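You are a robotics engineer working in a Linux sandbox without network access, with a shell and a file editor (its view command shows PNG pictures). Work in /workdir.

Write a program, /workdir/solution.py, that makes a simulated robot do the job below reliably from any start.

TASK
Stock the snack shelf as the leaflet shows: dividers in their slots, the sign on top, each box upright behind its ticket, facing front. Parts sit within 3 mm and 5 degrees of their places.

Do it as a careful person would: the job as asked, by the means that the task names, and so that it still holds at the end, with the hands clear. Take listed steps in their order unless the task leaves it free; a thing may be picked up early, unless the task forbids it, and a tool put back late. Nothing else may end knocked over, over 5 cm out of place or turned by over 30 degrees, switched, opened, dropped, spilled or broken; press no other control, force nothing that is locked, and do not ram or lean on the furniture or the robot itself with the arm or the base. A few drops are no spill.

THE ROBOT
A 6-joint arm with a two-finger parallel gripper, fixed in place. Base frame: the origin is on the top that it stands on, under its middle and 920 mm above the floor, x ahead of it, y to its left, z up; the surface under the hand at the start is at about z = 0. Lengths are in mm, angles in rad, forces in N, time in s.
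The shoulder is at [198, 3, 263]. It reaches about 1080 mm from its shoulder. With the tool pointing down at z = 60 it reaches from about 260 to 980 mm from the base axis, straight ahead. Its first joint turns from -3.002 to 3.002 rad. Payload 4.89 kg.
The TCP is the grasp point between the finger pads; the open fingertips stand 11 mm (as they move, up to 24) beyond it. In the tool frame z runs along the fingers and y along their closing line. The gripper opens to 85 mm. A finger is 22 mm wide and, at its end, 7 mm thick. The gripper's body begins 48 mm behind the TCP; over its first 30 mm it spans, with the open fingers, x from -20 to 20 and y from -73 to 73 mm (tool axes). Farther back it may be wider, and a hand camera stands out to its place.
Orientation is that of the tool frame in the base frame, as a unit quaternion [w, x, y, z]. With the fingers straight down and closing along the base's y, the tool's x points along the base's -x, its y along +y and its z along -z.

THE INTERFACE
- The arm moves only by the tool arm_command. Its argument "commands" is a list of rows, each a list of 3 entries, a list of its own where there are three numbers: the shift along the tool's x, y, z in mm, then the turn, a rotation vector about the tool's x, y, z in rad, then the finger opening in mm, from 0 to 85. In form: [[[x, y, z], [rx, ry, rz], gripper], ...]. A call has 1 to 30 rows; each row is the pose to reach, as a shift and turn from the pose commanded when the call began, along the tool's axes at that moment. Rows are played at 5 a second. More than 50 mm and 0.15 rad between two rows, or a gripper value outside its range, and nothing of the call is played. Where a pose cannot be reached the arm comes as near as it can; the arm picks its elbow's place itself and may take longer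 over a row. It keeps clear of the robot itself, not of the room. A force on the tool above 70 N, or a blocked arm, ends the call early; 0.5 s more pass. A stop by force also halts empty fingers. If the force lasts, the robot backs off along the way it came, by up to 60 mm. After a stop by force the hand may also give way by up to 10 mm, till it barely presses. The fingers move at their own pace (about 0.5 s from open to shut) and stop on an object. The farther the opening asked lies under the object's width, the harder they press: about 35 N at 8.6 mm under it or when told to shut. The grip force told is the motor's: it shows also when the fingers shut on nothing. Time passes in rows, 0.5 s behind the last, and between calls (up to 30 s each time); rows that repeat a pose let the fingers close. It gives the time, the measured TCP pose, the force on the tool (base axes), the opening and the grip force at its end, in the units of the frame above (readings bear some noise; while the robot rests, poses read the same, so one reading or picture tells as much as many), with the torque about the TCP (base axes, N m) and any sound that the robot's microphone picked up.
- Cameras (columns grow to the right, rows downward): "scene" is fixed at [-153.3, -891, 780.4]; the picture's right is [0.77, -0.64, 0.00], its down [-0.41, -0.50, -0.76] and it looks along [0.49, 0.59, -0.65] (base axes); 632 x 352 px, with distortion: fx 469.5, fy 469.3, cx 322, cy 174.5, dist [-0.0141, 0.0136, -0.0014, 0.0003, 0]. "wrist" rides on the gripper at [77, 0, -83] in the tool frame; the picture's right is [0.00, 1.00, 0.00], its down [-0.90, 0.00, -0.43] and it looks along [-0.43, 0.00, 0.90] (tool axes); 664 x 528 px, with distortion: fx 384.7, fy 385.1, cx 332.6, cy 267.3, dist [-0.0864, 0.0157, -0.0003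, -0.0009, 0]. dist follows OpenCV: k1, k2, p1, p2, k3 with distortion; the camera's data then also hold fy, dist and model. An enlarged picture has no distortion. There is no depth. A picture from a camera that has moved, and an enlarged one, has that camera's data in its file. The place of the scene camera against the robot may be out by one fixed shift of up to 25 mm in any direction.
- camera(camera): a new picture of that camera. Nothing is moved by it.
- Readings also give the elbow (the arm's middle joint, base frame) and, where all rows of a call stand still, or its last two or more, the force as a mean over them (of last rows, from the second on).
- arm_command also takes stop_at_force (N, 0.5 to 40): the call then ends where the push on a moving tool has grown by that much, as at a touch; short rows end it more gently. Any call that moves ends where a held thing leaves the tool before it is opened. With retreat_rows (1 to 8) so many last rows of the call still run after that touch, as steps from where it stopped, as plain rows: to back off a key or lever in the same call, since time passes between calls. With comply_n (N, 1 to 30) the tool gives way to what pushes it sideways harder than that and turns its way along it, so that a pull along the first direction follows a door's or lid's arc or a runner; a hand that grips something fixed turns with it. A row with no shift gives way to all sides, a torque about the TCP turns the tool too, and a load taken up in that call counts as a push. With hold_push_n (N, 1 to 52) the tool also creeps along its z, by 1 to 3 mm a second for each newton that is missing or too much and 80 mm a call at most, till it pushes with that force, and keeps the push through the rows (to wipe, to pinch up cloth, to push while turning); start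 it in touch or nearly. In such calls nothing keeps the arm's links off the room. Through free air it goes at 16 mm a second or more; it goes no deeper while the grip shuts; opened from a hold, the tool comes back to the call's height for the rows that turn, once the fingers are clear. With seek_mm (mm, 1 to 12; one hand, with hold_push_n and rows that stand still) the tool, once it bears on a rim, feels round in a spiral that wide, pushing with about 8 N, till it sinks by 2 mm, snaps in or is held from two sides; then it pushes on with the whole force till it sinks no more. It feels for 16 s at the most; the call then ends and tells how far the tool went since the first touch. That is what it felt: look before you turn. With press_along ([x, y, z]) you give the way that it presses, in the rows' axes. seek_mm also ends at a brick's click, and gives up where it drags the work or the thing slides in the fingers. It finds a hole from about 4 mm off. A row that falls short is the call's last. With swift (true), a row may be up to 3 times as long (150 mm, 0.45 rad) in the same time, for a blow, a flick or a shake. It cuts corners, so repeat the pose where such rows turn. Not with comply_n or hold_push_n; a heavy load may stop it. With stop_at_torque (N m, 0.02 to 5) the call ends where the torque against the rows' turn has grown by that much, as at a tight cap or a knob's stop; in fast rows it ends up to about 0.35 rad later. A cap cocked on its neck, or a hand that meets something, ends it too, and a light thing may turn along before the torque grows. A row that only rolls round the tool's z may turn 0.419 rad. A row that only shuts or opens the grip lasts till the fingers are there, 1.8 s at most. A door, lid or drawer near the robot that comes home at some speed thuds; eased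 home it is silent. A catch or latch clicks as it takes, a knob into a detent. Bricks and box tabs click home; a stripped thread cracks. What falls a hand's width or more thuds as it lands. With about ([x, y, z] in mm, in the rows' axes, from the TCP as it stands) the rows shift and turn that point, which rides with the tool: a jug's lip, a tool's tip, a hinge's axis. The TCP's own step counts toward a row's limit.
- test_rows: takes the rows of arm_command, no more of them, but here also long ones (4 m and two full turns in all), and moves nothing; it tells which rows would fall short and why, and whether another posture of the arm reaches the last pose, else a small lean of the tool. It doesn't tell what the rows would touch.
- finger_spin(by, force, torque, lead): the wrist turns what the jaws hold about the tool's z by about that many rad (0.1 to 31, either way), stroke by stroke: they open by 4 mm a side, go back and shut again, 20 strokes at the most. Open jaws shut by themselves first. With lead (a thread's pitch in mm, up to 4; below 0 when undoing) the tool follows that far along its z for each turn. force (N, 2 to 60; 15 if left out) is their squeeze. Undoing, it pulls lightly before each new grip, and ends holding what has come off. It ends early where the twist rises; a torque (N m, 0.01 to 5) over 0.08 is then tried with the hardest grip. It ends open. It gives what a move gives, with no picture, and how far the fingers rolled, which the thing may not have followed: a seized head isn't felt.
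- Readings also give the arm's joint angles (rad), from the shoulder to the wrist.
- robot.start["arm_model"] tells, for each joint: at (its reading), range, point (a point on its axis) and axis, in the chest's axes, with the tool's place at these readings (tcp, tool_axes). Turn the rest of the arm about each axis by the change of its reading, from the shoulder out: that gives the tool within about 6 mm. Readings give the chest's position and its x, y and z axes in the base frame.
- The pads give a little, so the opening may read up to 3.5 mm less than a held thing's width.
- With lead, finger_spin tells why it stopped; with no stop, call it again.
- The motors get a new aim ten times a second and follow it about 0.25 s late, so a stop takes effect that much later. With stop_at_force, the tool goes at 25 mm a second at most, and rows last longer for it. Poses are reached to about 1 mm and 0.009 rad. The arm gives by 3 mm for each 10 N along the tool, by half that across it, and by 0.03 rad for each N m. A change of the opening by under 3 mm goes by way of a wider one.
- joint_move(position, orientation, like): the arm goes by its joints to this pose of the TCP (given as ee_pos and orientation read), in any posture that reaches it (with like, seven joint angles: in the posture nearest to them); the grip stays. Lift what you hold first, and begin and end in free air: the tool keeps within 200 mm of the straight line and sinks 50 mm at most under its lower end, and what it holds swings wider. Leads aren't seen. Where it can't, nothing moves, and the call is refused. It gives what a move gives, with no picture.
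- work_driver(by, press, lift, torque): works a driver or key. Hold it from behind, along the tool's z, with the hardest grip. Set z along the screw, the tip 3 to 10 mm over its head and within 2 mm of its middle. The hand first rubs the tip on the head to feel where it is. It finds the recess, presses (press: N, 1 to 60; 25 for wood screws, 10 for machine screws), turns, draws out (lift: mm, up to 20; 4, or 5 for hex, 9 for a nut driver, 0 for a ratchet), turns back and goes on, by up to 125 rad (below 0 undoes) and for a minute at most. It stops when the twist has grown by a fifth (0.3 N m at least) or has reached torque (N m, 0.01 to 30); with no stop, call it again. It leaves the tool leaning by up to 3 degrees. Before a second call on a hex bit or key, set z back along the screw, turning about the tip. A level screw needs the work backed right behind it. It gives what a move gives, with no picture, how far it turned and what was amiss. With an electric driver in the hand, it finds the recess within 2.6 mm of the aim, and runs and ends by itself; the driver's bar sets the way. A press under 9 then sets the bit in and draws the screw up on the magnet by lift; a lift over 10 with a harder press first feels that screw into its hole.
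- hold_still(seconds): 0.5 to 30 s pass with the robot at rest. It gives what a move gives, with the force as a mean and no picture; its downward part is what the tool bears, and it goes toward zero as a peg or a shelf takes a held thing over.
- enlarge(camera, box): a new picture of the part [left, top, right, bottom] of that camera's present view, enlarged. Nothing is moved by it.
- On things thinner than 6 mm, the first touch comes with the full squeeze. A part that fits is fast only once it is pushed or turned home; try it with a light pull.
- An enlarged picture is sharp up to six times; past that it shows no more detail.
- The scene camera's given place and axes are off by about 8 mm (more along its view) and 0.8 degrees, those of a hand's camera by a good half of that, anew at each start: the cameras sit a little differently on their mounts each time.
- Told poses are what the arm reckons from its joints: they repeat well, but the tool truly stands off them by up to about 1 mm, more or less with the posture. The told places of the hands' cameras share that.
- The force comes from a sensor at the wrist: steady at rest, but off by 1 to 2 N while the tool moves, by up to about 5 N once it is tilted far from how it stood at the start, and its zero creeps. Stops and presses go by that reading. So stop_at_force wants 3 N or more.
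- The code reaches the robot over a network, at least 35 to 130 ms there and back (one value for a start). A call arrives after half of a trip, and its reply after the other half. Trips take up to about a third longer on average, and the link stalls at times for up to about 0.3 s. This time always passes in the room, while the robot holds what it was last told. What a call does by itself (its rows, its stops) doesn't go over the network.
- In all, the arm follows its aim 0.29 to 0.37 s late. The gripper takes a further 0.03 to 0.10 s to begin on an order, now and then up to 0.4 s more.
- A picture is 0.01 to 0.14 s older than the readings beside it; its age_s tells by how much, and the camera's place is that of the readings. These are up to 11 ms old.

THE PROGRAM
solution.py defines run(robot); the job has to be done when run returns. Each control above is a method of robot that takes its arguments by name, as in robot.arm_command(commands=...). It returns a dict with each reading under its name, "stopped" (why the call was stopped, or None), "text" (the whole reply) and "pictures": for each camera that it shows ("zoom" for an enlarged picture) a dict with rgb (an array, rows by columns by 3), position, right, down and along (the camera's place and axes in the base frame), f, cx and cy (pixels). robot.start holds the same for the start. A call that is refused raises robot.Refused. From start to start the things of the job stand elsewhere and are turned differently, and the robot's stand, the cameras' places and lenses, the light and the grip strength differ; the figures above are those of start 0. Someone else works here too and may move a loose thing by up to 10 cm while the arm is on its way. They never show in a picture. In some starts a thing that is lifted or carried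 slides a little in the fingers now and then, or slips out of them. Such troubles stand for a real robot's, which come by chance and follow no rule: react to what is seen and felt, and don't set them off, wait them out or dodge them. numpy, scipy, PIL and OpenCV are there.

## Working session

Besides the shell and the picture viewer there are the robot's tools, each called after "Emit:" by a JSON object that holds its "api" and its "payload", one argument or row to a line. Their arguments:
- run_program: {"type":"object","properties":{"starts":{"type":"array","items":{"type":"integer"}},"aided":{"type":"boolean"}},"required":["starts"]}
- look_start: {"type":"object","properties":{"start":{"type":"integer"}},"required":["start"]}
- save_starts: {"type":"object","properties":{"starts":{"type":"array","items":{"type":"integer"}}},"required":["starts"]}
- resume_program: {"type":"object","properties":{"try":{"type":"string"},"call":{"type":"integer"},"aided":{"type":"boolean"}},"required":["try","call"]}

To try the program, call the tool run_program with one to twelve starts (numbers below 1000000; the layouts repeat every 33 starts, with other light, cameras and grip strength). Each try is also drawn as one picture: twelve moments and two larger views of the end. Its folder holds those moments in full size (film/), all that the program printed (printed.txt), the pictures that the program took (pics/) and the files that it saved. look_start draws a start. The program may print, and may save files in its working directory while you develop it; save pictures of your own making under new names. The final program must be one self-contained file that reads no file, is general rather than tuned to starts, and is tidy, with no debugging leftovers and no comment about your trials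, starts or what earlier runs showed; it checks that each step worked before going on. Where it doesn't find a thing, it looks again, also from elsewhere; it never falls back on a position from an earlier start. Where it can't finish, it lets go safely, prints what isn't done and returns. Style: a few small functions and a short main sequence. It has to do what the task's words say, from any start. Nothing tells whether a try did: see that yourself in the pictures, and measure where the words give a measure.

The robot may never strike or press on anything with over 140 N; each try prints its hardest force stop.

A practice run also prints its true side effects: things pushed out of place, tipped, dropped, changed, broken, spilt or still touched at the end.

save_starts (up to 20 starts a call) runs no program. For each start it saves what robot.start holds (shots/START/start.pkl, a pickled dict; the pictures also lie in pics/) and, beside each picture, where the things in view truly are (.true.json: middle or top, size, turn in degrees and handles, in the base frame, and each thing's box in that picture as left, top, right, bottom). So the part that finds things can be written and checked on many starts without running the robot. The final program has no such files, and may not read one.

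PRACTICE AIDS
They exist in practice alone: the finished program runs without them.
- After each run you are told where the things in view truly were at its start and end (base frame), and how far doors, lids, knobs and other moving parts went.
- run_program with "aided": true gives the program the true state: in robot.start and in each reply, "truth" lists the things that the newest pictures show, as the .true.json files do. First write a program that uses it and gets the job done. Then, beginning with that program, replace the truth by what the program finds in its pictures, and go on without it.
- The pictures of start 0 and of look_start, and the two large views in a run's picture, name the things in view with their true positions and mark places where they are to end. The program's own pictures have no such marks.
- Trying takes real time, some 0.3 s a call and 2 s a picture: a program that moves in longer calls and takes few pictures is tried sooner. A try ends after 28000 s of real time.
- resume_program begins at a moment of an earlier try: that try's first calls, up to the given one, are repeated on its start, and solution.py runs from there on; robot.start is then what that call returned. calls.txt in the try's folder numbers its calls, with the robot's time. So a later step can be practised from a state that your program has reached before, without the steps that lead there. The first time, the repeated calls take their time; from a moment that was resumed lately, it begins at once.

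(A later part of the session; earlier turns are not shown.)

```bash
cd /workdir && cat src/b_vision.py; cat src/z_debug.py
```

```text
# ---------------------------------------------------------------- seeing

MARGIN = np.array([24, 16])     # pixels by which a picture grows as it is undistorted


def sample(image, pixels):
    """Values of an image at pixels given as an array of rows by columns by 2."""
    return cv2.remap(image, pixels.astype(np.float32), None, cv2.INTER_LINEAR,
                     borderMode=cv2.BORDER_REPLICATE).astype(np.float32)


def likeness(rgb, colour):
    """From 0 to 1: how well pixels match a hue and saturation, or white, in any light."""
    hue, saturation, value = cv2.split(cv2.cvtColor(np.float32(rgb) / 255, cv2.COLOR_RGB2HSV))
    if colour is WHITE:
        return np.clip(1.6 * value - 0.5, 0, 1) * np.clip(1.6 - 4 * saturation, 0, 1)
    off_hue = ((hue - colour[0] + 180) % 360 - 180) / (4 + 3 / colour[1])
    off_saturation = np.log((saturation + 0.02) / colour[1]) / 0.4
    return np.exp(-0.5 * (off_hue ** 2 + off_saturation ** 2)) * np.clip(value / 0.15 - 1, 0, 1)


class View:
    """A wrist picture without distortion. `mount` is the camera's error, shared by all views."""

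    def __init__(self, picture, tool, opening, mount):
        axes = np.array([picture["right"], picture["down"], picture["along"]]).T
        self.told = frame(Rotation.from_matrix(axes), picture["position"])
        self.tool, self.mount = tool, mount
        lens = np.array([[picture["f"], 0, picture["cx"]],
                         [0, picture.get("fy", picture["f"]), picture["cy"]], [0, 0, 1]])
        rows, columns = picture["rgb"].shape[:2]
        self.lens = lens.copy()
        self.lens[:2, 2] += MARGIN
        x, y = cv2.initUndistortRectifyMap(lens, np.array(picture.get("dist", np.zeros(5))), None,
                                           self.lens, (columns, rows) + 2 * MARGIN, cv2.CV_32FC1)
        rgb = cv2.remap(picture["rgb"], x, y, cv2.INTER_CUBIC, borderMode=cv2.BORDER_REPLICATE)
        rgb = cv2.GaussianBlur(np.float32(rgb), (0, 0), 0.7)
        self.rgb = np.uint8(rgb.round())
        self.slopes = [np.int16(cv2.Sobel(rgb, -1, dx, 1 - dx).round()) for dx in (1, 0)]
        self.level = np.int16(8 * (cv2.blur(rgb.mean(2), (7, 7)) + 25))     # scaled like the slopes
        free = ((x > 2) & (y > 2) & (x < columns - 3) & (y < rows - 3)).astype(np.uint8)
        for corners in hand_shape(round(opening)).corners[:7]:
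            outline = cv2.convexHull(self.project(apply(tool, corners)).astype(np.int32))
            cv2.fillConvexPoly(free, outline, 0)
        self.free = cv2.erode(free, np.ones((9, 9)), borderValue=0)

    @property
    def camera(self):
        return self.told @ self.mount

    def project(self, points):
        rays = apply(inv(self.camera), points) @ self.lens.T
        return rays[:, :2] / np.maximum(rays[:, 2:], 1)

    def shows(self, points, faces):
        seen = sample(self.free, self.project(points)[None])[0] > 0.5
        seen[seen] = ~hidden(points[seen], self.camera[:3, 3], faces)
        return seen

    @cached_property
    def level_edges(self):
        """Edge strength times cos and sin of twice the heading that a level edge would have."""
        dx, dy = np.float32(self.slopes)
        twice = ((dx + 1j * dy) ** 2).sum(2)
        slope = np.sqrt(twice)
        v, u = np.indices(slope.shape)
        line = np.dstack([slope.real, slope.imag, -slope.real * u - slope.imag * v])
        normal = line @ (self.lens @ self.camera[:3, :3].T)
        angle = 2 * np.arctan2(normal[..., 1], normal[..., 0])
        strength = abs(slope) / (abs(slope) + 0.08 * self.level)
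        return np.dstack([-strength * np.cos(angle), -strength * np.sin(angle)]).astype(np.float32)


def from_above(views, images, corner, cells, cell, z):
    """The mean of the views' images on a level grid of square cells at height z."""
    total, count = 0, np.float32(0.2)
    grid = np.array([[cell, 0, corner[0]], [0, cell, corner[1]], [0, 0, z], [0, 0, 1]])
    for view, image in zip(views, images):
        warp = view.lens @ inv(view.camera)[:3] @ grid
        blur = 0.5 * cell * view.lens[0, 0] / max(view.camera[2, 3] - z, 50)
        seen, values = (cv2.warpPerspective(layer, warp, (cells, cells), flags=cv2.WARP_INVERSE_MAP
                                            | cv2.INTER_LINEAR).reshape(cells, cells, -1)
                        for layer in (view.free, cv2.GaussianBlur(image, (0, 0), blur)))
        total, count = total + seen * values, count + seen
    return total / count


def search(thing, views, guess, radius, cell, turn=180, keep=4):
    """The likeliest poses within a radius and a turn about the vertical from the guess."""
    tilt = pose(z=guess[2, 3], yaw=-heading(guess)) @ pose(*-guess[:3, 3]) @ guess
    points, ways = apply(tilt, thing.outline.points), thing.outline.ways @ tilt[:3, :3].T
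    top = (abs(ways[:, 2]) < 0.1) & (distance(points + (0, 0, 1), thing.shape.faces(tilt)) > 0.5)
    points, ways = points[top], np.exp(2j * np.arctan2(ways[top, 1], ways[top, 0]))
    rim = int((norm(points[:, :2], axis=1).max() + 15) / cell)
    inner = int(radius / cell)
    grid = guess[:2, 3] - (inner + rim) * cell, 2 * (inner + rim) + 1, cell
    edges, layers = [view.level_edges for view in views], []
    for z in np.unique(points[:, 2].round()):
        level = points[:, 2].round() == z
        layers.append((from_above(views, edges, *grid, z), points[level], ways[level] / len(ways)))
    for colour, weight, spots in thing.paint:
        spots, images = apply(tilt, spots), [likeness(view.rgb, colour) for view in views]
        layers.append((from_above(views, images, *grid, spots[:, 2].max()), spots,
                       np.full(len(spots), 0.6 * weight / len(spots))))
    yaws = heading(guess) + np.linspace(-turn, turn, 2 + int(turn * rim / 50))
    best, best_yaw = np.full((2, 2 * inner + 1, 2 * inner + 1), -1, np.float32)
    for yaw in yaws:
        score = 0
        for image, spots, weights in layers:
            if np.iscomplexobj(weights):
                weights = (weights * np.exp(2j * np.radians(yaw))).view(float)
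            kernel = np.zeros((2 * rim + 1, 2 * rim + 1, image.shape[2]), np.float32)
            u, v = (apply(pose(yaw=yaw), spots)[:, :2] / cell + rim).round().astype(int).T
            np.add.at(kernel, (v, u), weights.reshape(len(spots), -1))
            score = score + cv2.matchTemplate(image, kernel, cv2.TM_CCORR)
        best_yaw[score > best], best = yaw, np.maximum(score, best)
    v, u = np.nonzero(best == cv2.dilate(best, np.ones((9, 9))))
    return [pose(*guess[:2, 3] + (np.array([u[i], v[i]]) - inner) * cell, 0, best_yaw[v[i], u[i]])
            @ tilt for i in np.argsort(-best[v, u])[:keep]]


def edge_profiles(shape, where, view, others, steps):
    """For each visible edge point: the picture's edges at those steps (mm) across it, and how
    far the point moves across for each of the six ways to move the shape."""
    points = apply(where, shape.points)
    seen = view.shows(points, np.vstack([shape.faces(where), *others]))
    if shape.plain:     # its creases show less surely than its outline, so they count half
        rays = points - view.camera[:3, 3]
        seen[::2] &= distance(points + rays / norm(rays[0]), shape.faces(where))[::2] > -0.02
    if not seen.any():
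        return np.zeros((0, len(steps))), np.zeros((0, 6))
    points, pixels = points[seen], view.project(points[seen])
    along = view.project(points + shape.ways[seen] @ where[:3, :3].T) - pixels
    along /= norm(along, axis=1, keepdims=True) + 1e-9
    across = along[:, ::-1] * (1, -1)
    scale = np.maximum(view.lens[0, 0] / apply(inv(view.camera), points)[:, 2:], 1.6)
    moves = [((view.project(apply(where @ twist(0.1 * way), shape.points[seen])) - pixels)
              * across).sum(1) for way in np.eye(6)]
    probes = pixels[:, None] + (scale * steps)[..., None] * across[:, None]
    dx, dy = (sample(slope, probes) for slope in view.slopes)
    crossing, running = (norm(dx * way[:, None, :1] + dy * way[:, None, 1:], axis=2)
                         for way in (across, along))
    peaks = (crossing >= np.roll(crossing, 1, 1)) & (crossing > np.roll(crossing, -1, 1))
    peaks[:, [0, -1]] = False
    slope = (np.maximum(crossing - running, 0) / sample(view.level, probes)) ** 2
    return peaks * slope / (slope + 0.04 ** 2), np.array(moves).T / (0.1 * scale)


def fit(shape, start, views, slack, reaches=(5, 2.5, 1.5), others=()):
    """Move a shape onto the pictures' edges. `slack` is the doubt about the start pose in its
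    six ways. Gives the pose and the share of its visible edges that the pictures bear out."""
    shift, stiffness = np.zeros(6), np.diag(1 / np.maximum(slack, 1e-3) ** 2)
    for reach in reaches:
        steps = np.linspace(-reach, reach, 41)
        peaks, moves = map(np.vstack, zip(*(
            edge_profiles(shape, start @ twist(shift), view, others, steps) for view in views)))
        change = np.zeros(6)
        for spread in np.geomspace(reach / 2, reach / 5, 10):
            pull = peaks * np.exp(-0.5 * ((steps - (moves @ change)[:, None]) / spread) ** 2)
            trust = pull.sum(1) / (pull.sum(1) + 0.4)
            aims = pull @ steps / (pull.sum(1) + 1e-9)
            change = np.linalg.solve(moves.T * trust @ moves + stiffness,
                                     moves.T @ (trust * aims) - stiffness @ shift)
        shift += change
    near = abs(steps - (moves @ change)[:, None]) < 0.8
    return start @ twist(shift), (peaks * near).max(1).sum() / (len(peaks) + 8)


def mean_over(points, faces, views, measure, unseen):
    """The mean of measure(view, pixels) over a patch; views count by how large they show it."""
    total, weight = 20 * unseen, 20
    for view in views:
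        pixels = view.project(points[view.shows(points, faces)]).astype(np.float32)
        if len(pixels) > 2:
            area = cv2.contourArea(cv2.convexHull(pixels))
            total, weight = total + area * measure(view, pixels[None]).mean(), weight + area
    return total / weight


def looks_right(thing, where, views, others):
    """How well a thing's colours and its lettering show, were it at that pose."""
    def colour_match(colour):
        return lambda view, pixels: likeness(sample(view.rgb, pixels), colour)

    def print_contrast(view, pixels):
        slope = norm(np.dstack([sample(slope, pixels) for slope in view.slopes]), axis=2)
        return slope / (slope + 0.1 * sample(view.level, pixels))

    faces = np.vstack([thing.shape.faces(where), *others])
    colours = sum(weight * mean_over(apply(where, spots), faces, views, colour_match(colour), 0)
                  for colour, weight, spots in thing.paint)
    if thing.lettering is None:
        return colours, 0
    return colours, mean_over(apply(where, thing.lettering), faces, views, print_contrast, 0.25)


def sightings(part, views, guess, radius, others, keep=4, slack=(0.3, 0, 0)):
    """Convincing poses of a part near a guess as (rating, pose), the best first. `slack` is the
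    doubt about its height and its two ways of leaning."""
    found, plain = [], part.lettering is None
    cell = 1.5 if radius < 200 else 2.5
    for start in search(part, views, guess, radius, cell, 90 if plain else 180, keep) + [guess]:
        for turned in [start] if plain else [start, start @ HALF_TURN]:
            where, support = fit(part.outline, turned, views, (3, 3, *slack, 4), others=others)
            colours, lettering = looks_right(part, where, views, others)
            rating = support * np.sqrt(max(colours, 0))
            if rating > 0.25:
                found.append((rating + lettering / 2, where))
    return sorted(found, key=lambda one: -one[0])


def fit_top(part, guess, views, others):
    """The exact pose of a standing part, from its top; and how well the views bear it out."""
    return max((fit(part.top, guess @ pose(x), views, (1.5, 1, 0.1, 0, 0, 1), (2, 1.5), others)
                for x in (-3, -1.5, 0, 1.5, 3)), key=lambda one: one[1])


def print_marks(view):
    """Pixels and descriptors of small marks in the strip of a view between the fingers."""
    grey = np.log(view.rgb.mean(2, np.float32) + 20)
    detail = np.tanh(6 * (grey - cv2.GaussianBlur(grey, (0, 0), 5)))
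    strip = abs(np.indices(grey.shape)[1] - view.lens[0, 2]) < 110
    marks, looks = cv2.SIFT_create(nOctaveLayers=5).detectAndCompute(np.uint8(128 + 127 * detail),
                                                                      np.uint8(strip))
    return np.array([mark.pt for mark in marks]), looks


def fit_hold(part, held, first, view):
    """How a box sits in the fingers, judged by its print, which sat at `held` in the first view.
    It may have slid down, or turned round the pads. Also gives how many marks bear that out."""
    def moved(move):
        return pose(z=5, pitch=move[2]) @ pose(z=-5) @ held @ pose(move[0], 0, -move[1])

    def misses(move):
        return (first.project(apply(first.tool @ moved(move), points)) - pixels).ravel()

    (before, looks), (after, new_looks) = print_marks(first), print_marks(view)
    pairs = [(a.queryIdx, a.trainIdx) for a, b in cv2.BFMatcher().knnMatch(looks, new_looks, k=2)
             if a.distance < 0.8 * b.distance]
    if not pairs:
        return held, 0
    before, after = (pixels[index] for pixels, index in zip((before, after), np.transpose(pairs)))
    where = first.tool @ held
    skin = part.skin[~hidden(apply(where, part.skin), first.camera[:3, 3], part.shape.faces(where))]
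    apart = before[:, None] - first.project(apply(where, skin))
    nearest, on_box = norm(apart, axis=2).argmin(1), norm(apart, axis=2).min(1) < 8
    points, pixels = skin[nearest][on_box], (after - apart[range(len(apart)), nearest])[on_box]
    if len(points) < 3:
        return held, 0
    fits = [least_squares(misses, (0, slide, 0), loss="cauchy") for slide in (0, 10, 20)]
    best = min(fits, key=lambda one: one.cost)
    return moved(best.x), (norm(best.fun.reshape(-1, 2), axis=1) < 2).sum()


def bare_spots(shelf, views):
    """Places on the table behind the shelf, those that the views show to be plainest first."""
    edges = [np.minimum(norm(np.dstack(view.slopes), axis=2) / view.level, 0.2) for view in views]
    clutter = cv2.GaussianBlur(from_above(views, edges, (-800, -800), 320, 5, 0), (0, 0), 11)
    spots = apply(facing(shelf.at), np.mgrid[160:201:40, -120:121:40, :1].reshape(3, -1).T)[:, :2]
    return sorted(spots, key=lambda spot: clutter[tuple(((spot[::-1] + 800) / 5).astype(int))])


def calibrate(shelf, views):
    """Find the camera's mount error and the shelf's pose from views of the shelf."""
    def misses(values):
        views[0].mount[:] = twist(values[:6])
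        where = shelf.at @ pose(*values[6:])
        return np.concatenate([(view.project(apply(where, points)) - pixels).ravel() / 10
                               for view, points, pixels in matches] + [values[8:9]])

    for slack in (3, 1):
        matches = []
        for view in views:
            guess = search(shelf, [view], shelf.at, 24, 2, turn=4)[0] if slack > 1 else shelf.at
            where = fit(shelf.shape, guess, [view], slack * np.array([1, 1, 1, 0.2, 0.2, 0.3]),
                        (4, 3, 2, 1.5))[0]
            seen = view.shows(apply(where, shelf.shape.points), shelf.shape.faces(where))
            points = shelf.shape.points[seen]
            matches.append((view, points, view.project(apply(where, points))))
        values = least_squares(misses, np.r_[offset(np.eye(4), views[0].mount), np.zeros(4)]).x
        misses(values)
        shelf.at = shelf.at @ pose(*values[6:])


# ---- practice-only logging
import pickle as _pk, time as _time, traceback as _tb
np.set_printoptions(precision=1, suppress=True, linewidth=200)
_S = dict(n=0, job=None, truth=[], t0=_time.time())
_log = open("log.txt", "w")
def _say(*a):
    print(*a, file=_log, flush=True)
def _p(T):
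    return "None" if T is None else "(%.1f %.1f %.1f | %.1f)" % (*T[:3, 3], heading(T))
class _Robot:
    def __init__(s, r):
        s.r, s.start, s.calls, s.last = r, r.start, 0, r.start
        s.Refused = r.Refused
    def __getattr__(s, name):
        def call(**kw):
            o = getattr(s.r, name)(**kw); s.calls += 1
            job = _S["job"]
            if name == "camera" or name == "enlarge":
                if name == "enlarge": _say("   zoom", kw["box"], list(o["pictures"]), o["pictures"]["zoom"]["rgb"].shape)
                _S["n"] += 1
                pic = o["pictures"]["zoom" if name == "enlarge" else "wrist"]
                st = dict(shelf=job.shelf.at, parts=[p.at for p in job.parts], mount=job.arm.mount.copy(), held=job.held, load=job.load and job.load.name, done=[p.done for p in job.parts])
                q = {k: v for k, v in pic.items() if k != "rgb"}
                q["png"] = cv2.imencode(".png", pic["rgb"])[1]
                _pk.dump(dict(pic=q, state={k: v for k, v in s.last.items() if k not in ("pictures", "truth")}, truth=o.get("truth"), job=st), open("v%03d.pkl" % _S["n"], "wb"))
                _say("   #%d view %d" % (s.calls, _S["n"]))
                _S["truth"] = o.get("truth") or []
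                if job.load:
                    c = apply(job.arm.tool @ job.held, np.array([0, 0, -job.load.size[2] / 2]))
                    ts = [t for t in _S["truth"] if "centre" in t and norm(t["centre"] - c) < 35 and "stepped" not in t["name"]]
                    if ts:
                        t = min(ts, key=lambda t: norm(t["centre"] - c)); _say("      held truth - belief", t["centre"] - c, t.get("yaw"), t.get("tilt"))
                for t in _S["truth"]:
                    if "yaw" in t and "divider" not in t["name"]:
                        old = _S.get(t["name"]); _S[t["name"]] = t
                        if old and norm(np.subtract(old["centre"], t["centre"])) > 2.5:
                            _say("      TRUTH", t["name"], old["centre"], old["yaw"], "->", t["centre"], t["yaw"], t.get("tilt"))
            elif name == "test_rows":
                if "every row" not in o["text"]: _say("   #%d test:" % s.calls, o["text"][:100])
            else:
                s.last = o
                if "seek_mm" in kw: _say("   SEEK", *[l for l in o["text"].split("\n") if "first touch" in l or "felt" in l])
                _say("   #%d %s n=%d t=%.0f" % (s.calls, name[:5], len(kw.get("commands", [])), o["clock"]), o["ee_pos"], "F", o["contact_force"], "w", o["width"], o["grasp_force"], o["stopped"] or "", o.get("sound") or "", *[l for l in o["text"].split("\n") if "sound" in l or "heard" in l])
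            return o
        return call
def _wrap(cls, name, show):
    f = getattr(cls, name)
    def g(self, *a, **k):
        r = f(self, *a, **k)
        try: show(self, r, *a)
        except Exception as e: _say("logfail", name, e)
        return r
    setattr(cls, name, g)
_init = Job.__init__
def _i(self, robot):
    _init(self, robot); _S["job"] = self
ONLY = []
Job.__init__ = _i
_stock = Job.stock
def _st(self, part):
    if ONLY and not any(k in part.name for k in ONLY): return
    _say("==", part.name, _p(part.at), "real %.0f cpu %.0f" % (_time.time() - _S["t0"], _time.process_time()))
    try: _stock(self, part)
    except Trouble as e:
        _say("!! TROUBLE", part.name, e); raise
Job.stock = _st
_wrap(Job, "choose", lambda s, r, p, *a: _say("  plan flip", r.flipped, "cost %.1f" % r.cost, "span", r.span, "lean %.0f" % np.degrees(np.arccos(min(1, r.seat[2, 2]))), "tilt %.0f" % np.degrees(np.arccos(-r.grasp[2, 2])), "tip", apply(r.grasp, np.array([0, 0, fingertip(r.span)])), "final", r.final, "at", _p(p.at)))
_wrap(Job, "survey", lambda s, r: _say("  survey", *[p.name + _p(p.at) for p in s.parts], "spots", *s.spots))
_wrap(Job, "find_shelf", lambda s, r, *a: _say("  shelf", r, _p(s.shelf.at), "mount", offset(np.eye(4), s.arm.mount)))
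_wrap(Job, "candidates", lambda s, r, p, v, c, rad: _say("  cands r", rad, *["%.2f %s %s t%.0f;" % (q, f.size, _p(w), np.degrees(np.arccos(min(1, w[2, 2])))) for q, f, w in r[:4]]))
_wrap(Job, "seek", lambda s, r, p: _say("  seek found", r.size, _p(r.at)))
_wrap(Job, "in_place", lambda s, r, p, v: _say("  in_place", r))
def _fol(s, r, path):
    if not r: _say("        err", s.tool[:3, 3] - path[-1][:3, 3], np.round(offset(path[-1], s.tool)[3:] * 10), "dz")
_wrap(Arm, "follow", _fol)
_wrap(Job, "set_down", lambda s, r, seat: _say("   lower miss", offset(seat, s.arm.tool @ s.held), r))
_wrap(Job, "plug_in", lambda s, r, seat: _say("   lower miss", offset(seat, s.arm.tool @ s.held), r))
_wrap(Arm, "held_fast", lambda s, r, way: _say("   TUG", r))
_wrap(Arm, "squeeze", lambda s, r, o: _say("   SQUEEZE %.1f" % s.opening, s.width, s.force))
_fh = fit_hold
def fit_hold(part, held, first, view):
    r = _fh(part, held, first, view)
    _say("     fit check_hold", offset(held, r[0])[[0, 2, 4]], "marks %d" % r[1])
    return r
_ft = fit_top
def fit_top(part, guess, view, others):
    import sys
    r = _ft(part, guess, view, others)
    _say("     fit", "verify" if sys._getframe(1).f_code.co_name == "in_place" else "top", offset(guess, r[0])[[0, 1, 5]], "support %.2f" % r[1])
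    return r
_sg = sightings
def sightings(part, views, guess, radius, others, keep=4, slack=(0.3, 0, 0)):
    r = _sg(part, views, guess, radius, others, keep, slack)
    if radius in (4, 12):
        _say("     fit", "verify" if radius < 5 else "sightings", *["%s %.2f" % (offset(guess, w)[[0, 1, 5]], q) for q, w in r[:2]])
    return r
DROP = {}
_play = Arm.play
def _pl(self, path, **k):
    job = _S["job"]
    import sys
    if job.load and job.load.name in DROP and sys._getframe(1).f_code.co_name == "travel":
        _play(self, path[:max(1, int(DROP.pop(job.load.name) * len(path)))])
        was = self.opening
        _say("   DROPPING at", _p(self.tool @ job.held))
        self.grip(job.span + 5); self.grip(was)
        raise Trouble("dropped on purpose")
    _play(self, path, **k)
Arm.play = _pl
_fit = fit
def fit(shape, start, views, slack, reaches=(5, 2.5, 1.5), others=()):
    r = _fit(shape, start, views, slack, reaches, others)
    import sys
    who = sys._getframe(1).f_code.co_name
    if who not in ("calibrate", "sightings", "<genexpr>"):
        _say("     fit", who, offset(start, r[0]), "support %.2f" % r[1], _p(r[0]))
    return r
_run = run
TEST = None
def run(robot):
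    if TEST:
        rng = np.random.default_rng(int(robot.start["pictures"]["wrist"]["rgb"].sum()))
        names = [p.name for p in sum(make_steps(), [])]
        names = names[:8] if TEST == "dividers" or (TEST == "mixed" and rng.random() < 0.4) else names[10:]
        for n in rng.choice(names, 3, replace=False):
            ONLY.append(str(n)); DROP[str(n)] = rng.uniform(0.1, 0.95)
        _say("TEST", DROP)
    try: _run(_Robot(robot))
    except Exception:
        _say(_tb.format_exc()); print(_tb.format_exc()[-700:])
    _say("END real %.0f cpu %.0f" % (_time.time() - _S["t0"], _time.process_time()))
```

```bash
cd /workdir && ls; ls runs 2>/dev/null | tail -30; cat rep.py | head -70; cat lg.sh
```

```text
__pycache__
build.sh
data.py
dev.py
fitshelf.py
g2.py
g3.py
g4.py
geo.py
grips.py
kin.py
lg.sh
lib.py
log.txt
mk.py
mk2.py
mkp2.py
mkp3.py
mkprobe.py
moved.py
pics
probe.py
rep.py
runs
sheet.py
shots
sim.py
solution.py
src
start0
sub.py
t1.py
t10.py
t11.py
t12.py
t13.py
t14.py
t15.py
t16.py
t17.py
t18.py
t19.py
t2.py
t20.py
t21.py
t22.py
t23.py
t24.py
t25.py
t26.py
t27.py
t28.py
t3.py
t30.py
t31.py
t32.py
t33.py
t34.py
t35.py
t36.py
t37.py
t38.py
t39.py
t4.py
t40.py
t41.py
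t42.py
t43.py
t44.py
t45.py
t46.py
t47.py
t48.py
t49.py
t5.py
t6.py
t7.py
t8.py
t9.py
tmp
vis.py
045_start51
046_start32
047_start20
047_start31
047_start32
047_start48
047_start51
047_start53
047_start56
047_start58
048_start20
048_start58
049_start20
050_start20
051_start20
051_start48
051_start51
051_start58
052_start20
052_start48
052_start58
053_start58
054_start58
055_start58
056_start58
057_start48
058_start58
059_start48
060_start48
060_start58
"""compact report of runs: rep.py 017"""
from lib import *
import sys,re,os,pickle
def report(run):
    L=open(f'runs/{run}/log.txt').read().split('\n');name='';out=[];cur=None
    for l in L:
        if l.startswith('== '):
            name=re.match(r'== (.*?) (\(|None)',l).group(1);cur=[name.replace('divider ','d').replace('back ','b').replace('front ','f')[:6]];out.append(cur)
        if cur is None: continue
        m=re.search(r'view (\d+)',l)
        if m and len(cur)==1: cur.append('v'+m.group(1))
        nums=lambda:np.array(re.findall(r'-?\d+\.?\d*',l[l.index('['):l.index(']')]),float)
        if 'fit check_hold' in l:
            e=nums();mt=float(l.split()[-1])
            if abs(e[1])>2.5 or abs(e[2])>1.5 or abs(e[0])>1.5 or mt<35: cur.append('hold(%.0f,%.0f,%.0f m%d)'%(*e,mt))
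        elif 'lower miss' in l:
            e=nums()
            if abs(e[2])>3 or abs(e[4])>1.5 or norm(e[:2])>1.8: cur.append('miss(%.0f,%.0f,%.0f p%.0f)'%tuple(e[[0,1,2,4]]))
        elif 'SEEK' in l: cur.append('SEEK'+''.join(re.findall(r'\[[^\]]*\]',l)[:1]))
        elif 'TUG' in l: cur.append('tug'+l.split()[-1][0])
        elif 'TROUBLE' in l: cur.append('!!'+l[len(name)+12:][:50])
        elif 'seek found' in l: cur.append('found'+l[12:].replace(' ',''))
        elif 'in_place False' in l: cur.append('notin')
        elif 'DROPPING' in l: cur.append('DROP')
        elif 'final False' in l: cur.append('park')
        elif ' test:' in l:
            if cur[-1][0]=='T' and cur[-1][1:].isdigit(): cur[-1]='T%d'%(int(cur[-1][1:])+1)
            else: cur.append('T1')
        elif 'joint' in l and '#' in l: cur.append('flip')
        elif 'left the tool' in l: cur.append('LEFT')
        elif 'fit sightings' in l:
            if '[' not in l or norm(nums())>3.5: cur.append('sight'+(str(nums().round()) if '[' in l else '-'))
        elif 'fit verify' in l:
            if '[' not in l or norm(nums()[:2])>2.4: cur.append('ver'+(str(nums()) if '[' in l else '-'))
        elif 'track_shelf' in l:
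            sp=float(re.search(r'support ([\d.]+)',l).group(1))
            if sp<.55 or norm(nums()[:2])>1.6: cur.append('shelf%s%.2f'%(nums()[:2],sp))
        elif 'thud' in l or 'crack' in l: cur.append('SOUND')
    print(run,'|',' | '.join(' '.join(c) for c in out if len(c)>2),'|',[l for l in L if l.startswith('END')],'TRACEBACK' if any('Traceback' in l for l in L) else '')
    fs=sorted(glob.glob(f'runs/{run}/v*.pkl'));last={};TS=None
    for f in fs:
        d=pickle.load(open(f,'rb'));S=d['job']['shelf']
        if S is None or not d['truth']: continue
        TS=next((t['centre'][:2] for t in d['truth'] if 'stepped' in t['name']),TS)
        if TS is not None: S=pose(*TS,0,heading(S))
        for p in PARTS:
            c=apply(S@p.place,np.array([0,0,-p.size[2]/2]));key='divider' if 'divider' in p.name else p.name[:3]
            if key!='divider': ts=[t for t in d['truth'] if key in t['name'] and 'yaw' in t]
            else: ts=[t for t in d['truth'] if key in t['name'] and 'centre' in t and norm(t['centre']-c)<25]
            if ts: last[p.name]=((ts[0]['centre']-c)@S[:3,:3],(ts[0]['yaw']-heading(S)+(90 if key=='divider' else 180))%(180 if key=='divider' else 360)-(90 if key=='divider' else 180),ts[0].get('tilt'))
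    if last:
        print('   unseen',[p.name for p in PARTS if p.name not in last],'off:',[(k,e.round(1).tolist(),round(y),t) for k,(e,y,t) in last.items() if norm(e)>2.3 or abs(y)>2.5 or (t or 0)>2])
        E=np.array([e for k,(e,y,t) in last.items() if 'div' not in k and norm(e)<6]);print('   boxes mean',E.mean(0),'sd',E.std(0))
PARTS=sum(make_steps(),[])
for a in sys.argv[1:]:
    for r in sorted(glob.glob(f'runs/{a}*')): report(os.path.basename(r))
#!/bin/sh
# lg.sh RUN FROM TO : a compact piece of a log
sed -n "/^== $2/,/^== $3/p" runs/$1/log.txt | grep -v "^        err" | sed -e 's/stopped in row \([0-9]*\): the force on the tool changed.*/TOUCH \1/' -e 's/arm_c //' -e 's/  */ /g' | cut -c1-${4:-170}
```

```bash
cd /workdir && grep -h "arm_c" runs/047_start5[13]/log.txt | awk '{for(i=1;i<=NF;i++) if($i=="w") print int($(i+1)/4)*4, ($(i+2)==0?"zero":"nz")}' | sort -n | uniq -c; ./lg.sh 047_start51 gummies mints 200; ./lg.sh 047_start51 wafers cocoa 200; cat mkp3.py
```

```text
     99 4 nz
     19 8 nz
     17 8 zero
     11 12 nz
     11 12 zero
      7 16 nz
      8 16 zero
     14 20 nz
      7 24 nz
     83 28 nz
      3 32 nz
      3 32 zero
      9 36 nz
      5 36 zero
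     21 40 nz
     15 40 zero
     12 44 nz
     12 44 zero
      4 56 nz
      2 56 zero
     59 60 nz
     56 60 zero
     16 84 nz
     10 84 zero
== gummies (284.7 455.1 64.1 | -79.2) real 1182 cpu 68
 #362 n=25 t=597 [471.4, 64.4, 335.9] F [0.1, -1.5, 0.0] w 60.0 0.1 
 #363 n=8 t=599 [368.0, 258.4, 340.6] F [0.8, -0.7, 0.0] w 60.0 0.0 
 #364 joint n=0 t=604 [367.2, 258.4, 340.7] F [-0.2, -0.3, 0.0] w 60.0 0.0 
 plan flip True cost 7.5 span 30 lean 7 tilt 0 tip [ 0. 0. -36.] final True at (284.7 455.1 64.1 | -79.2)
 #367 n=10 t=607 [285.9, 455.4, 145.9] F [-0.1, -0.1, 1.1] w 60.0 0.0 
 #368 view 78
 fit sightings [-0.9 -0.3 -0.5] 0.80 [-0.9 -0.3 -0.5] 0.80
 fit top [-0.1 0.4 0.5] support 0.87
 #369 n=2 t=608 [284.3, 456.7, 145.8] F [0.4, -0.3, 0.4] w 44.0 0.0 
 #370 n=20 t=613 [284.2, 456.3, 52.0] F [-0.2, -0.5, -0.2] w 44.0 0.0 
 #371 n=3 t=615 [284.2, 456.4, 52.5] F [-0.2, -0.4, 1.5] w 24.0 6.8 
 SQUEEZE 22.0 24.0 6.8
 #372 view 79
 held truth - belief [ 0.7 -0.2 -0.3] -79.0 0
 #373 n=5 t=618 [284.1, 456.1, 76.5] F [0.1, -0.4, -0.2] w 23.2 6.7 
 #375 n=12 t=621 [271.7, 201.5, 164.3] F [0.0, -0.3, 0.5] w 23.2 5.8 
 #376 view 80
 held truth - belief [ 0.1 -0.3 -1.2] -86.0 7
 TRUTH gummy box [285.0, 456.0, 34.0] -79.0 -> [274.0, 201.0, 145.0] -86.0 7
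 fit check_hold [ 0. -0.3 0.1] marks 99
 fit track_shelf [ 0.9 -0. 0. -0. -0. 0. ] support 0.74 (345.3 35.9 -0.8 | -85.7)
 #377 n=11 t=624 [271.7, 200.7, 121.1] F [0.3, -0.5, 0.5] w 23.2 6.4 
 #378 n=15 t=628 [271.3, 199.4, 71.7] F [0.7, 0.1, 0.8] w 23.2 6.8 TOUCH 15
 #379 view 81
 held truth - belief [ 0.5 -0.2 -0.3] -85.0 6
 TRUTH gummy box [274.0, 201.0, 145.0] -86.0 -> [274.0, 199.0, 53.0] -85.0 6
 fit check_hold [ 0.7 -0.6 0.3] marks 87
 lower miss [ 1.5 0.1 0.2 -0.2 0.2 0.3] True
 #380 n=3 t=630 [271.2, 199.4, 71.8] F [0.3, -0.4, 0.6] w 38.8 0.0 
 #381 n=6 t=632 [270.8, 199.1, 126.6] F [0.8, -0.6, -0.1] w 38.8 0.1 
 #383 n=4 t=634 [278.1, 200.8, 166.6] F [-0.1, -1.0, 0.8] w 60.0 0.0 
 #384 view 82
 TRUTH gummy box [274.0, 199.0, 53.0] -85.0 -> [277.0, 199.0, 52.0] -85.0 0
 fit verify [ 1.5 -1.3 0.3] support 0.89
 in_place True
== mints (375.1 343.1 74.0 | -80.9) real 1256 cpu 71
== wafers (357.0 455.7 100.2 | -85.3) real 890 cpu 50
 #264 test: would fall short: row 9, 10, 11, 12, 13 (row 9: the arm would meet the robot's body; short by 10.0 m
 #265 test: would fall short: row 8, 9, 10, 11, 12 (row 8: the arm would meet the robot's body; short by 10.0 mm
 #266 test: would fall short: row 8, 9 (row 8: the arm would meet the robot's body; short by 6.0 mm and 0.0 rad;
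 #267 test: would fall short: row 9, 10 (row 9: the arm would meet the robot's body; short by 6.0 mm and 0.0 rad
 plan flip False cost 11.5 span 30 lean 9 tilt 10 tip [ -3.3 0. -38.1] final True at (357.0 455.7 100.2 | -85.3)
 #270 n=9 t=450 [357.4, 454.0, 158.5] F [-0.3, -1.5, 1.1] w 60.0 0.0 
 #271 view 55
 fit sightings [-0.9 0.6 1.3] 0.83 [-0.9 0.6 1.3] 0.83
 fit top [ 0.1 0.1 -0.1] support 0.88
 #272 n=2 t=452 [357.6, 456.6, 158.4] F [-1.0, -1.1, 0.5] w 44.0 0.1 
 #273 n=16 t=455 [357.3, 455.5, 85.3] F [0.1, 0.3, 0.8] w 44.0 0.1 
 #274 n=3 t=457 [357.3, 455.5, 85.4] F [0.5, 0.3, 0.7] w 29.6 4.3 
 SQUEEZE 28.1 29.6 4.3
 #275 view 56
 held truth - belief [ 0.7 -0.5 -0.4] -84.0 0
 #276 n=5 t=459 [358.3, 455.0, 110.5] F [-0.9, -0.4, 0.1] w 29.6 5.4 
 #278 n=15 t=463 [347.2, 103.1, 292.8] F [-0.5, -0.9, -0.5] w 29.6 4.9 
 #279 view 57
 held truth - belief [-0.1 -0.5 -0.2] -86.0 9
 TRUTH wafer box [358.0, 456.0, 52.0] -84.0 -> [352.0, 104.0, 260.0] -86.0 9
 fit check_hold [ 0. 0. -0.] marks 159
 fit track_shelf [-0.1 0.2 -0.1 0. -0. 0. ] support 0.73 (345.4 36.0 -0.8 | -85.7)
 #280 n=19 t=468 [347.7, 101.4, 209.1] F [-0.4, -1.0, 0.7] w 29.6 5.2 
 #281 n=16 t=472 [347.2, 102.2, 160.2] F [-0.4, -1.2, 1.8] w 29.6 4.5 TOUCH 16
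 #282 view 58
 held truth - belief [-0.2 -0.5 0.4] -85.0 8
 TRUTH wafer box [352.0, 104.0, 260.0] -86.0 -> [352.0, 103.0, 128.0] -85.0 8
 fit check_hold [0.1 0. 0.1] marks 116
 lower miss [-0.1 0.4 0.6 -0.2 0.1 0.2] True
 #283 n=3 t=474 [347.2, 102.2, 160.2] F [-0.2, -0.9, 0.5] w 35.2 0.1 
 #284 n=6 t=476 [346.6, 102.3, 215.4] F [-0.1, -0.7, 0.9] w 35.2 0.1 
 #286 n=3 t=477 [360.8, 103.2, 263.0] F [-0.9, -1.2, 0.2] w 60.0 0.1 
 #287 view 59
 TRUTH wafer box [352.0, 103.0, 128.0] -85.0 -> [361.0, 104.0, 126.0] -85.0 0
 fit verify [-0.1 0.3 0.3] support 0.92
 in_place True
== cocoa (422.0 -380.8 108.0 | -90.9) real 958 cpu 54
import sys
open('solution.py','w').write('''
import numpy as np
def run(robot):
    T=[robot.start["clock"]];R=[robot.start]
    def g(w,n=1,x=0,**k):
        r=robot.arm_command(commands=[[[0,0,x],[0,0,0],float(v)] for v in (w if type(w) is list else [w]*n)],**k);R[0]=r
        dt=r["clock"]-T[0];T[0]=r["clock"]
        return "%.1f/%.1f(%.1f)%s"%(r["width"],r["grasp_force"],dt,"L"*bool(r["stopped"]))
    def h():
        r=robot.hold_still(seconds=.5);T[0]=r["clock"];R[0]=r;return "%.1f/%.1f"%(r["width"],r["grasp_force"])
    def series(name,f,n):
        out=[]
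        for k in range(n):
            out.append(f())
            if "L" in out[-1]: break
        print(name,*out);g(44)
        return "L" not in out[-1]
'''+''.join('    '+l+'\n' for l in open(sys.argv[1]).read().split('\n')))
```

```bash
cd /workdir && cat tmp/p1.txt; echo ----; cat mkp2.py; for r in 060_start48 060_start58; do echo == $r; cat runs/$r/printed.txt | cut -c1-900 | head -20; done; ls -t tmp | head -20
```

```text
def fz():
    r=robot.hold_still(seconds=1);T[0]=r["clock"];return np.array(r["contact_force"])
def reach(name):
    for k in range(3):
        try: return at(name)
        except Trouble as t: say("trouble",t);job.recover()
def rep(name,pre,a,n):
    out=[]
    for k in range(n):
        g(pre);r=g(a,2);out.append(r.replace("(1.","(").replace(")",""))
    say(name,pre,a,*out);g(44)
def weigh(name,grasp,w):
    part=P[name];g(44);arm.opening=44;arm.move(grasp,5);f0=fz()
    r=g(w,2);arm.opening=w;held=inv(grasp)@part.at;first=arm.look()
    arm.follow(line(arm.tool,raised(arm.tool,8),arm.flipped,4));f1=fz();up=arm.tool
    ok=(f1-f0)[2]<-.7
    if ok:
        for k in range(2): arm.follow([raised(up,42),raised(up,84),raised(up,42),up])
    hd,m=fit_hold(part,held,first,arm.look());say(name,w,r,"weight",(f1-f0).round(2),"slid",offset(held,hd).round(1)[[0,2,4]],m,h())
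    arm.move(grasp,5);g(44);arm.opening=44
    return ok and abs(offset(held,hd)[2])<2
for name in ("gummies","fig"):
    grasp=reach(name);g(31,2);rep(name,44,28.75,14);rep(name,32.2,28.75,14)
    for w in (28.75,28.75,29,29.2,29.4):
        if not weigh(name,grasp,w): break
----
import sys,glob
src=''.join(open(f).read() for f in sorted(glob.glob('src/[a-d]_*.py')))
open('solution.py','w').write(src+'''
import time
LOG=open("log.txt","w")
def say(*a): print(*a,file=LOG,flush=True)
def run(robot):
    job=Job(robot);arm=job.arm
    job.survey()
    P={p.name.split()[0]:p for p in job.parts}
    def at(name,dy=0,dyaw=0,wide=44):
        part=P[name];arm.opening=wide
        if arm.tool[2,3]<140: arm.grip(wide);arm.move(raised(arm.tool,80))
        plan=job.approach(part);grasp=plan.pick(part)@pose(y=dy,yaw=dyaw);arm.opening=wide
        arm.move(raised(grasp,to=arm.tool[2,3]),15);arm.move(grasp,5,stop_at_force=6);return grasp
    def g(w,n=1,x=0):
        t=time.time()
        r=robot.arm_command(commands=[[[0,0,x],[0,0,0],v] for v in (w if type(w) is list else [w]*n)]);arm.read(r)
        dt=r["clock"]-T[0];T[0]=r["clock"]
        return "%.1f/%.1f(%.1f)%s"%(r["width"],r["grasp_force"],dt,"L"*bool(r["stopped"]))
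    def h():
        r=robot.hold_still(seconds=.5);T[0]=r["clock"];return "%.1f/%.1f"%(r["width"],r["grasp_force"])
    T=[0]
'''+''.join('    '+l+'\n' for l in open(sys.argv[1]).read().split('\n')))
== 060_start48
== 060_start58
p1.txt
a.png
src_v6
div45.pkl
divcases.pkl
probe_grip.py
src_v5
r29.txt
r24.txt
r13.txt
r11.txt
r9.txt
r7.txt
r5.txt
r3.txt
src_v4
t31.txt
src_v3
solution_018.py
dbg0.py
```

```bash
cd /workdir && for r in 052_start20 052_start48 052_start58 057_start48 058_start58 059_start48 060_start48 060_start58; do echo == $r; cat runs/$r/log.txt runs/$r/printed.txt 2>/dev/null | cut -c1-520 | head -14; done
```

```text
== 052_start20
gummies grip 27.3/1.7(1.5) weight [-1.  -1.3 -1.3] 27.3/1.6
  slid [-0.   0.   0.   0.  -0.4 -0. ] 110 27.3/1.6
gummies 28.00 28.3/1.0(3 26.8/2.0(6 28.1/1.2(4 28.3/1.0(4 29.1/0.2(7L 28.1/0.0(3 28.1/0.1(4
wafers grip 29.6/1.5(1.7)L weight [ 0.3 -0.2 -1.2] 29.6/1.1
  slid [-0. -0. -0.  0.  0.  0.] 240 29.6/1.6
wafers 28.95 29.6/0.9(4 29.1/2.6(4 29.6/1.3(3 29.6/0.6(4 29.1/2.8(3 29.6/1.0(3 29.6/0.6(5 29.1/1.9(4 29.6/0.9(4 29.6/0.5(4 29.1/2.0(4 29.6/0.6(4 29.6/0.4(4 29.1/2.4(4 29.6/1.0(4 29.6/0.8(3 29.1/2.6(4 29.6/1.0(3 29.6/0.2(4 29.1/2.3(3
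wafers 28.80 29.6/0.7(4 29.1/2.6(6 29.6/0.8(4 29.1/2.5(3 29.6/0.8(4 29.1/2.6(3 29.6/0.4(4 29.1/2.4(4 29.6/1.2(3 29.1/2.8(4 29.6/1.3(4 29.1/2.7(4 29.6/1.2(4 29.1/2.8(4 29.6/1.7(4 29.1/2.7(4 29.6/1.0(3 29.1/2.7(4 29.6/1.2(4 29.1/2.2(3
wafers 28.65 29.6/1.1(4 29.1/2.3(4 29.6/1.2(4 29.1/3.4(4 29.6/0.6(3 29.1/3.1(4 29.6/1.0(4 29.1/2.6(3 29.6/0.3(4 29.1/2.6(4 29.6/0.7(3 29.1/2.6(4 29.6/1.7(4 29.1/2.6(4 29.6/0.9(4 29.1/2.9(3 29.6/1.2(3 29.1/2.7(4 29.6/1.6(4 29.1/3.2(4
wafers 28.50 29.1/3.6(4 29.6/1.1(3 29.1/2.8(4 29.1/3.4(4 29.6/1.2(7 29.1/2.3(3 29.1/3.6(4 29.6/1.7(3 29.1/3.1(4 29.1/3.9(4 29.6/2.6(4 29.1/3.0(4 29.1/3.0(4 29.6/1.5(3 29.1/3.2(3 29.1/3.7(4 29.6/1.2(4 29.1/3.0(3 29.1/3.3(6 29.6/1.3(4
fig grip 26.5/2.7(1.5) weight [-0.5  0.1 -1.2] 26.5/2.3
  slid [ 0.  0. -0.  0.  0. -0.] 191 26.5/2.6
fig 28.00 26.8/1.9(6 28.1/1.0(4 28.3/1.4(3 26.8/2.3(6 28.1/1.3(4 27.3/2.5(5 28.3/1.1(4 26.8/1.6(6 28.1/1.0(4 28.9/0.1(6L 28.1/0.0(4 28.1/0.1(3
== 052_start48
trouble stopped in row 16: the force on the tool changed by as much as was asked; the commanded pose now lies on the row's line, as far along as the tool got
gummies grip 26.7/2.2(1.5) weight [-0.1  0.2 -1.6] 26.7/2.2
  slid [ 0.2 -0.  -0.1 -0.   0.   0. ] 119 26.7/1.6
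gummies 28.00 27.9/1.0(4 28.5/1.0(8 26.7/1.9(6 27.9/1.9(4 32.4/0.7(6L 28.5/0.1(3 28.5/0.1(4 28.5/0.1(4
wafers grip 29.7/1.8(1.4) weight [ 0.4  1.  -1.5] 29.7/1.6
  slid [-0.  0. -0. -0. -0. -0.] 180 29.7/1.8
wafers 28.95 29.7/2.9(4 29.7/1.0(4 29.7/2.2(4 29.7/0.7(4 29.7/2.3(4 29.7/1.1(4 29.7/2.5(3 29.7/1.2(4 29.7/3.1(4 29.7/0.7(4 29.7/2.4(3 29.7/1.4(6 29.7/3.2(4 30.0/0.7(4 29.7/2.9(4 29.7/1.1(4 29.7/2.5(4 29.7/1.1(3 29.7/2.6(4 30.0/1.1(4
wafers 28.80 29.7/2.8(4 29.7/3.2(4 29.7/1.3(4 29.7/2.3(4 29.7/3.5(4 29.7/0.9(4 29.7/2.1(4 29.7/3.5(4 29.7/1.4(4 29.7/2.6(4 29.7/3.8(4 29.7/1.9(4 29.7/2.4(4 29.7/3.4(4 29.7/1.1(4 29.7/3.3(3 29.7/3.1(4 29.7/1.0(4 29.7/2.4(4 29.7/2.8(4
wafers 28.65 29.7/3.6(4 29.7/4.1(4 29.7/4.5(4 29.7/3.9(4 29.7/4.0(4 29.7/3.8(4 29.7/3.7(4 29.7/4.2(4 29.7/3.4(4 29.7/3.3(4 29.7/3.7(5 29.7/4.5(4 29.7/3.7(4 29.7/3.8(4 29.7/3.6(4 29.7/3.5(4 29.7/3.6(4 29.7/4.0(4 29.7/3.7(4 29.7/4.1(4
wafers 28.50 29.7/3.4(4 29.7/4.6(4 29.7/4.0(4 29.7/3.7(4 29.7/3.7(4 29.7/3.8(3 29.7/3.7(4 29.7/4.0(4 29.7/4.0(4 29.7/3.9(4 29.7/3.8(4 29.7/3.2(4 29.7/4.3(4 29.7/3.7(4 29.7/3.9(4 29.7/4.4(4 29.7/3.9(4 29.7/4.0(4 29.7/3.5(4 29.7/3.7(4
fig grip 26.7/2.7(1.6) weight [-0.2  0.5 -1.9] 26.7/2.3
  slid [ 0. -0. -0.  0.  0. -0.] 195 26.7/2.5
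fig 28.00 27.9/1.2(4 28.5/1.2(4 27.3/2.3(6 27.3/2.4(6 26.7/2.0(6 27.9/1.2(4 28.8/0.1(6L 27.9/0.0(4 27.9/0.1(4
== 052_start58
gummies grip 28.1/1.3(1.4) weight [-0.1  0.  -1.2] 28.1/0.7
  slid [ 0. -0. -0.  0.  0. -0.] 196 28.1/1.0
gummies 28.00 27.6/1.7(6 27.6/1.4(5 27.6/1.3(6 28.3/0.1(8L 28.8/0.0(4 28.1/0.6(4 28.3/1.0(3 28.1/1.5(4 28.3/0.8(4 28.8/0.2(4 28.3/1.0(8 28.8/1.0(4 28.1/0.8(4 28.3/0.9(4 28.8/0.4(4 28.3/0.9(4 28.8/1.1(4 28.1/0.2(3 28.3/1.0(4 28.1/1.3(4
gummies 27.50 28.3/1.0(3 28.1/1.5(4 28.3/0.7(8 28.1/1.0(3 26.5/1.3(6 28.1/0.9(4 28.3/0.8(4 27.6/0.6(4 28.3/1.2(4 27.6/0.4(4 28.1/0.7(4 27.6/0.5(3 28.1/0.0(4 27.6/0.0(8L 28.1/0.4(4
wafers grip 29.7/1.5(1.4) weight [-0.3 -0.6 -0.8] 29.7/1.6
  slid [ 0. -0. -0.  0.  0.  0.] 239 29.7/1.1
wafers 28.95 29.7/1.4(4 29.7/1.8(4 29.7/2.5(4 29.9/1.1(3 29.7/1.5(4 29.7/2.0(4 29.7/2.7(3 29.7/2.4(4 29.7/1.5(4 29.7/2.1(4 29.9/0.2(4 29.7/1.7(3 29.7/2.0(4 29.7/1.8(4 29.7/2.2(3 29.7/2.0(4 29.9/0.5(4 29.7/2.1(4 29.7/2.4(4 29.7/2.3(4
wafers 28.80 29.7/2.1(4 29.7/2.0(4 29.7/1.9(4 29.7/2.4(4 29.7/2.0(4 29.7/1.9(4 29.7/2.2(3 29.7/2.3(4 29.7/2.1(4 29.7/1.6(8 29.7/2.0(4 29.7/1.9(3 29.7/2.0(4 29.7/2.3(4 29.7/2.7(4 29.7/2.5(4 29.7/2.4(4 29.7/2.1(4 29.7/2.1(4 29.7/2.1(4
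wafers 28.65 29.7/2.2(3 29.7/1.7(4 29.7/2.5(4 29.7/1.6(4 29.7/2.1(4 29.7/2.5(4 29.7/2.2(6 29.7/2.2(4 29.7/2.1(2.0 29.7/2.1(3 29.7/1.5(4 29.7/1.7(4 29.7/2.4(3 29.7/1.9(4 29.7/1.6(4 29.7/1.7(3 29.7/2.3(4 29.7/2.2(4 29.7/1.9(3 29.7/1.9(4
wafers 28.50 28.3/0.3(2.1L 28.3/0.1(4 28.3/0.1(4
fig grip 28.1/1.1(1.3) weight [ 0.   0.6 -1.6] 28.1/1.0
  slid [ 0.   0.  -0.2 -0.  -0.1 -0. ] 180 28.1/0.9
fig 28.00 28.3/0.1(8L 28.3/0.2(3 28.1/0.6(4 28.3/0.3(4 28.3/0.0(3 28.1/0.6(4 28.3/0.7(4 28.3/0.0(3 28.1/0.9(4 28.3/0.5(4 28.3/0.1(4 28.1/0.2(4 28.3/0.9(3 28.3/0.2(3 28.1/1.1(4 28.3/0.5(4 28.3/0.3(4 28.1/0.6(4 28.3/0.8(3 28.3/0.2(4
fig 27.50 28.1/0.4(4 28.3/0.5(4 27.6/0.4(4 28.3/0.2(4 28.3/0.8(4 28.1/0.8(4 28.3/1.6(4 27.6/0.5(4 28.1/0.9(4 28.3/0.3(4 27.6/0.6(4 28.1/0.3(4 27.6/0.6(3 27.6/0.5(4 28.3/0.4(4 27.6/0.7(3 28.1/0.9(4 28.3/1.1(4 27.6/0.6(8 28.3/0.5(4
== 057_start48
27.7 1:28.15,27.9>27.3/1.9(5 1:28.15,27.9>28.5/1.0(6 1:28.15,27.9>26.7/1.9(8 1:28.15,27.9>27.9/0.6(6 1:28.15,27.9>28.5/1.3(8 0:27.70,27.3>27.9/1.0(5 1:27.85,27.6>27.9/1.1(5 1:28.15,27.9>28.5/1.1(6 0:27.70,27.3>27.6/1.7(6 1:27.85,27.6>27.9/1.2(6 1:28.15,27.9>28.5/1.0(6 2:29.35,29.1>29.7/0.2(6
26.8 0:26.80,26.4>27.3/2.2(6 1:26.95,26.7>26.7/1.8(8 0:26.80,26.4>27.3/2.1(6 2:28.15,27.9>28.5/0.9(6 1:27.55,27.3>27.6/1.3(6 1:26.95,26.7>27.3/1.8(6 1:27.55,27.3>27.6/1.5(6 0:26.80,26.4>27.3/2.4(6 2:28.15,27.9>28.5/0.9(6 1:27.55,27.3>27.6/1.4(6
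26 0:26.00,25.5>26.4/3.1(6 1:26.65,26.4>27.3/2.4(6 2:26.95,26.7>27.6/2.2(6 1:26.65,26.4>26.7/2.1(6 2:26.95,26.7>27.3/1.7(6 1:26.65,26.4>26.7/2.0(6 2:26.95,26.7>27.6/1.6(8 1:26.65,26.4>26.7/1.9(5
== 058_start58
31.3 28 31.5>27.6/1.2(2 31.5>27.6/2.1(2 31.3>27.6/1.4(1 31.5>27.6/1.7(2 31.3>28.3/0.1(7L
== 059_start48
31.3 28 31.2>26.7/2.2(2 31.5>27.9/1.7(2 30.9>28.5/0.0(6L
== 060_start48
gummies 44 28.75 29.1/0.7(4 29.7/1.2(3 28.8/1.2(4 29.1/0.9(4 29.1/1.1(4 28.8/1.0(4 29.1/1.3(4 29.1/1.5(4 29.1/0.3(3 28.8/0.8(5 29.1/1.2(4 29.1/0.8(4 29.1/0.8(4 28.8/1.1(4
gummies 32.2 28.75 29.1/0.8(2 29.7/1.3(2 29.7/0.9(2 28.8/1.4(2 29.1/0.8(2 29.7/1.0(2 28.8/0.5(1 29.1/1.0(2 29.1/1.1(2 29.7/0.5(2 28.8/1.3(2 29.1/1.1(2 29.7/0.7(2 29.7/1.2(2
gummies 28.75 28.8/1.4(1.4) weight [ 0.7  0.9 -0.5] slid [ 0.  -0.  -0.1] 98 28.8/0.5
fig 44 28.75 29.1/0.1(3 29.1/0.9(3 28.5/0.8(4 28.8/0.7(4 28.8/0.1(5 29.1/0.7(4 29.7/1.3(4 28.8/1.1(4 29.1/0.7(4 29.1/0.9(4 29.7/0.6(4 28.8/1.2(4 29.1/0.9(4 27.3/0.8(6
fig 32.2 28.75 29.1/0.4(2 28.8/0.7(2 28.8/0.7(2 28.8/0.8(2 29.1/1.0(2 29.1/1.0(2 28.8/0.9(2 28.8/0.4(2 29.1/1.2(2 29.1/0.6(9 29.7/0.7(2 28.8/0.7(2 28.8/0.2(2 29.1/0.7(2
fig 28.75 29.1/0.5(1.4) weight [-0.2  0.3 -0.6] slid [-0.2 -8.1  0. ] 130 29.7/0.9
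== 060_start58
gummies 44 28.75 29.2/0.8(3 29.7/1.2(4 28.8/0.2(4 29.7/1.4(4 28.8/1.2(4 29.7/1.1(4 28.8/0.8(4 29.7/1.1(4 28.8/1.4(3 29.7/0.6(4 28.8/0.7(4 29.2/0.8(3 28.8/0.6(4 29.2/0.6(4
gummies 32.2 28.75 27.6/1.4(2 28.8/1.0(2 29.7/1.2(8 29.2/0.9(6L 29.7/0.0(7L 29.2/1.1(2 29.7/0.2(5L 28.8/1.2(2 28.8/0.7(9 27.6/2.0(2 28.8/1.2(2 29.2/0.9(9 29.7/0.7(9 29.2/0.5(2
gummies 28.75 29.7/1.2(1.4) weight [-0.3  0.2 -0.6] slid [-0.  0.  0.] 216 29.7/1.4
fig 44 28.75 28.8/0.9(4 27.6/1.1(5 28.8/0.9(4 27.6/1.6(6 28.8/0.9(4 29.2/0.2(4 27.6/1.7(5 28.8/1.2(4 29.2/1.1(4 28.8/0.8(4 29.2/0.9(4 27.6/1.2(6 28.8/1.0(4 29.2/1.1(4
fig 32.2 28.75 28.8/0.7(2 29.2/0.5(2 28.8/0.8(9 29.2/0.5(8 27.6/1.4(2 28.8/0.9(2 29.2/0.0(8L 29.2/0.2(2 29.2/0.1(2 29.2/0.0(2 29.2/0.1(2 29.2/0.0(2 29.2/0.0(1 29.2/0.0(2
fig 28.75 29.2/0.0(1.4) weight [ 0.6 -0.6 -0.2] slid [-0.  -7.1  0.1] 168 29.2/0.0
```

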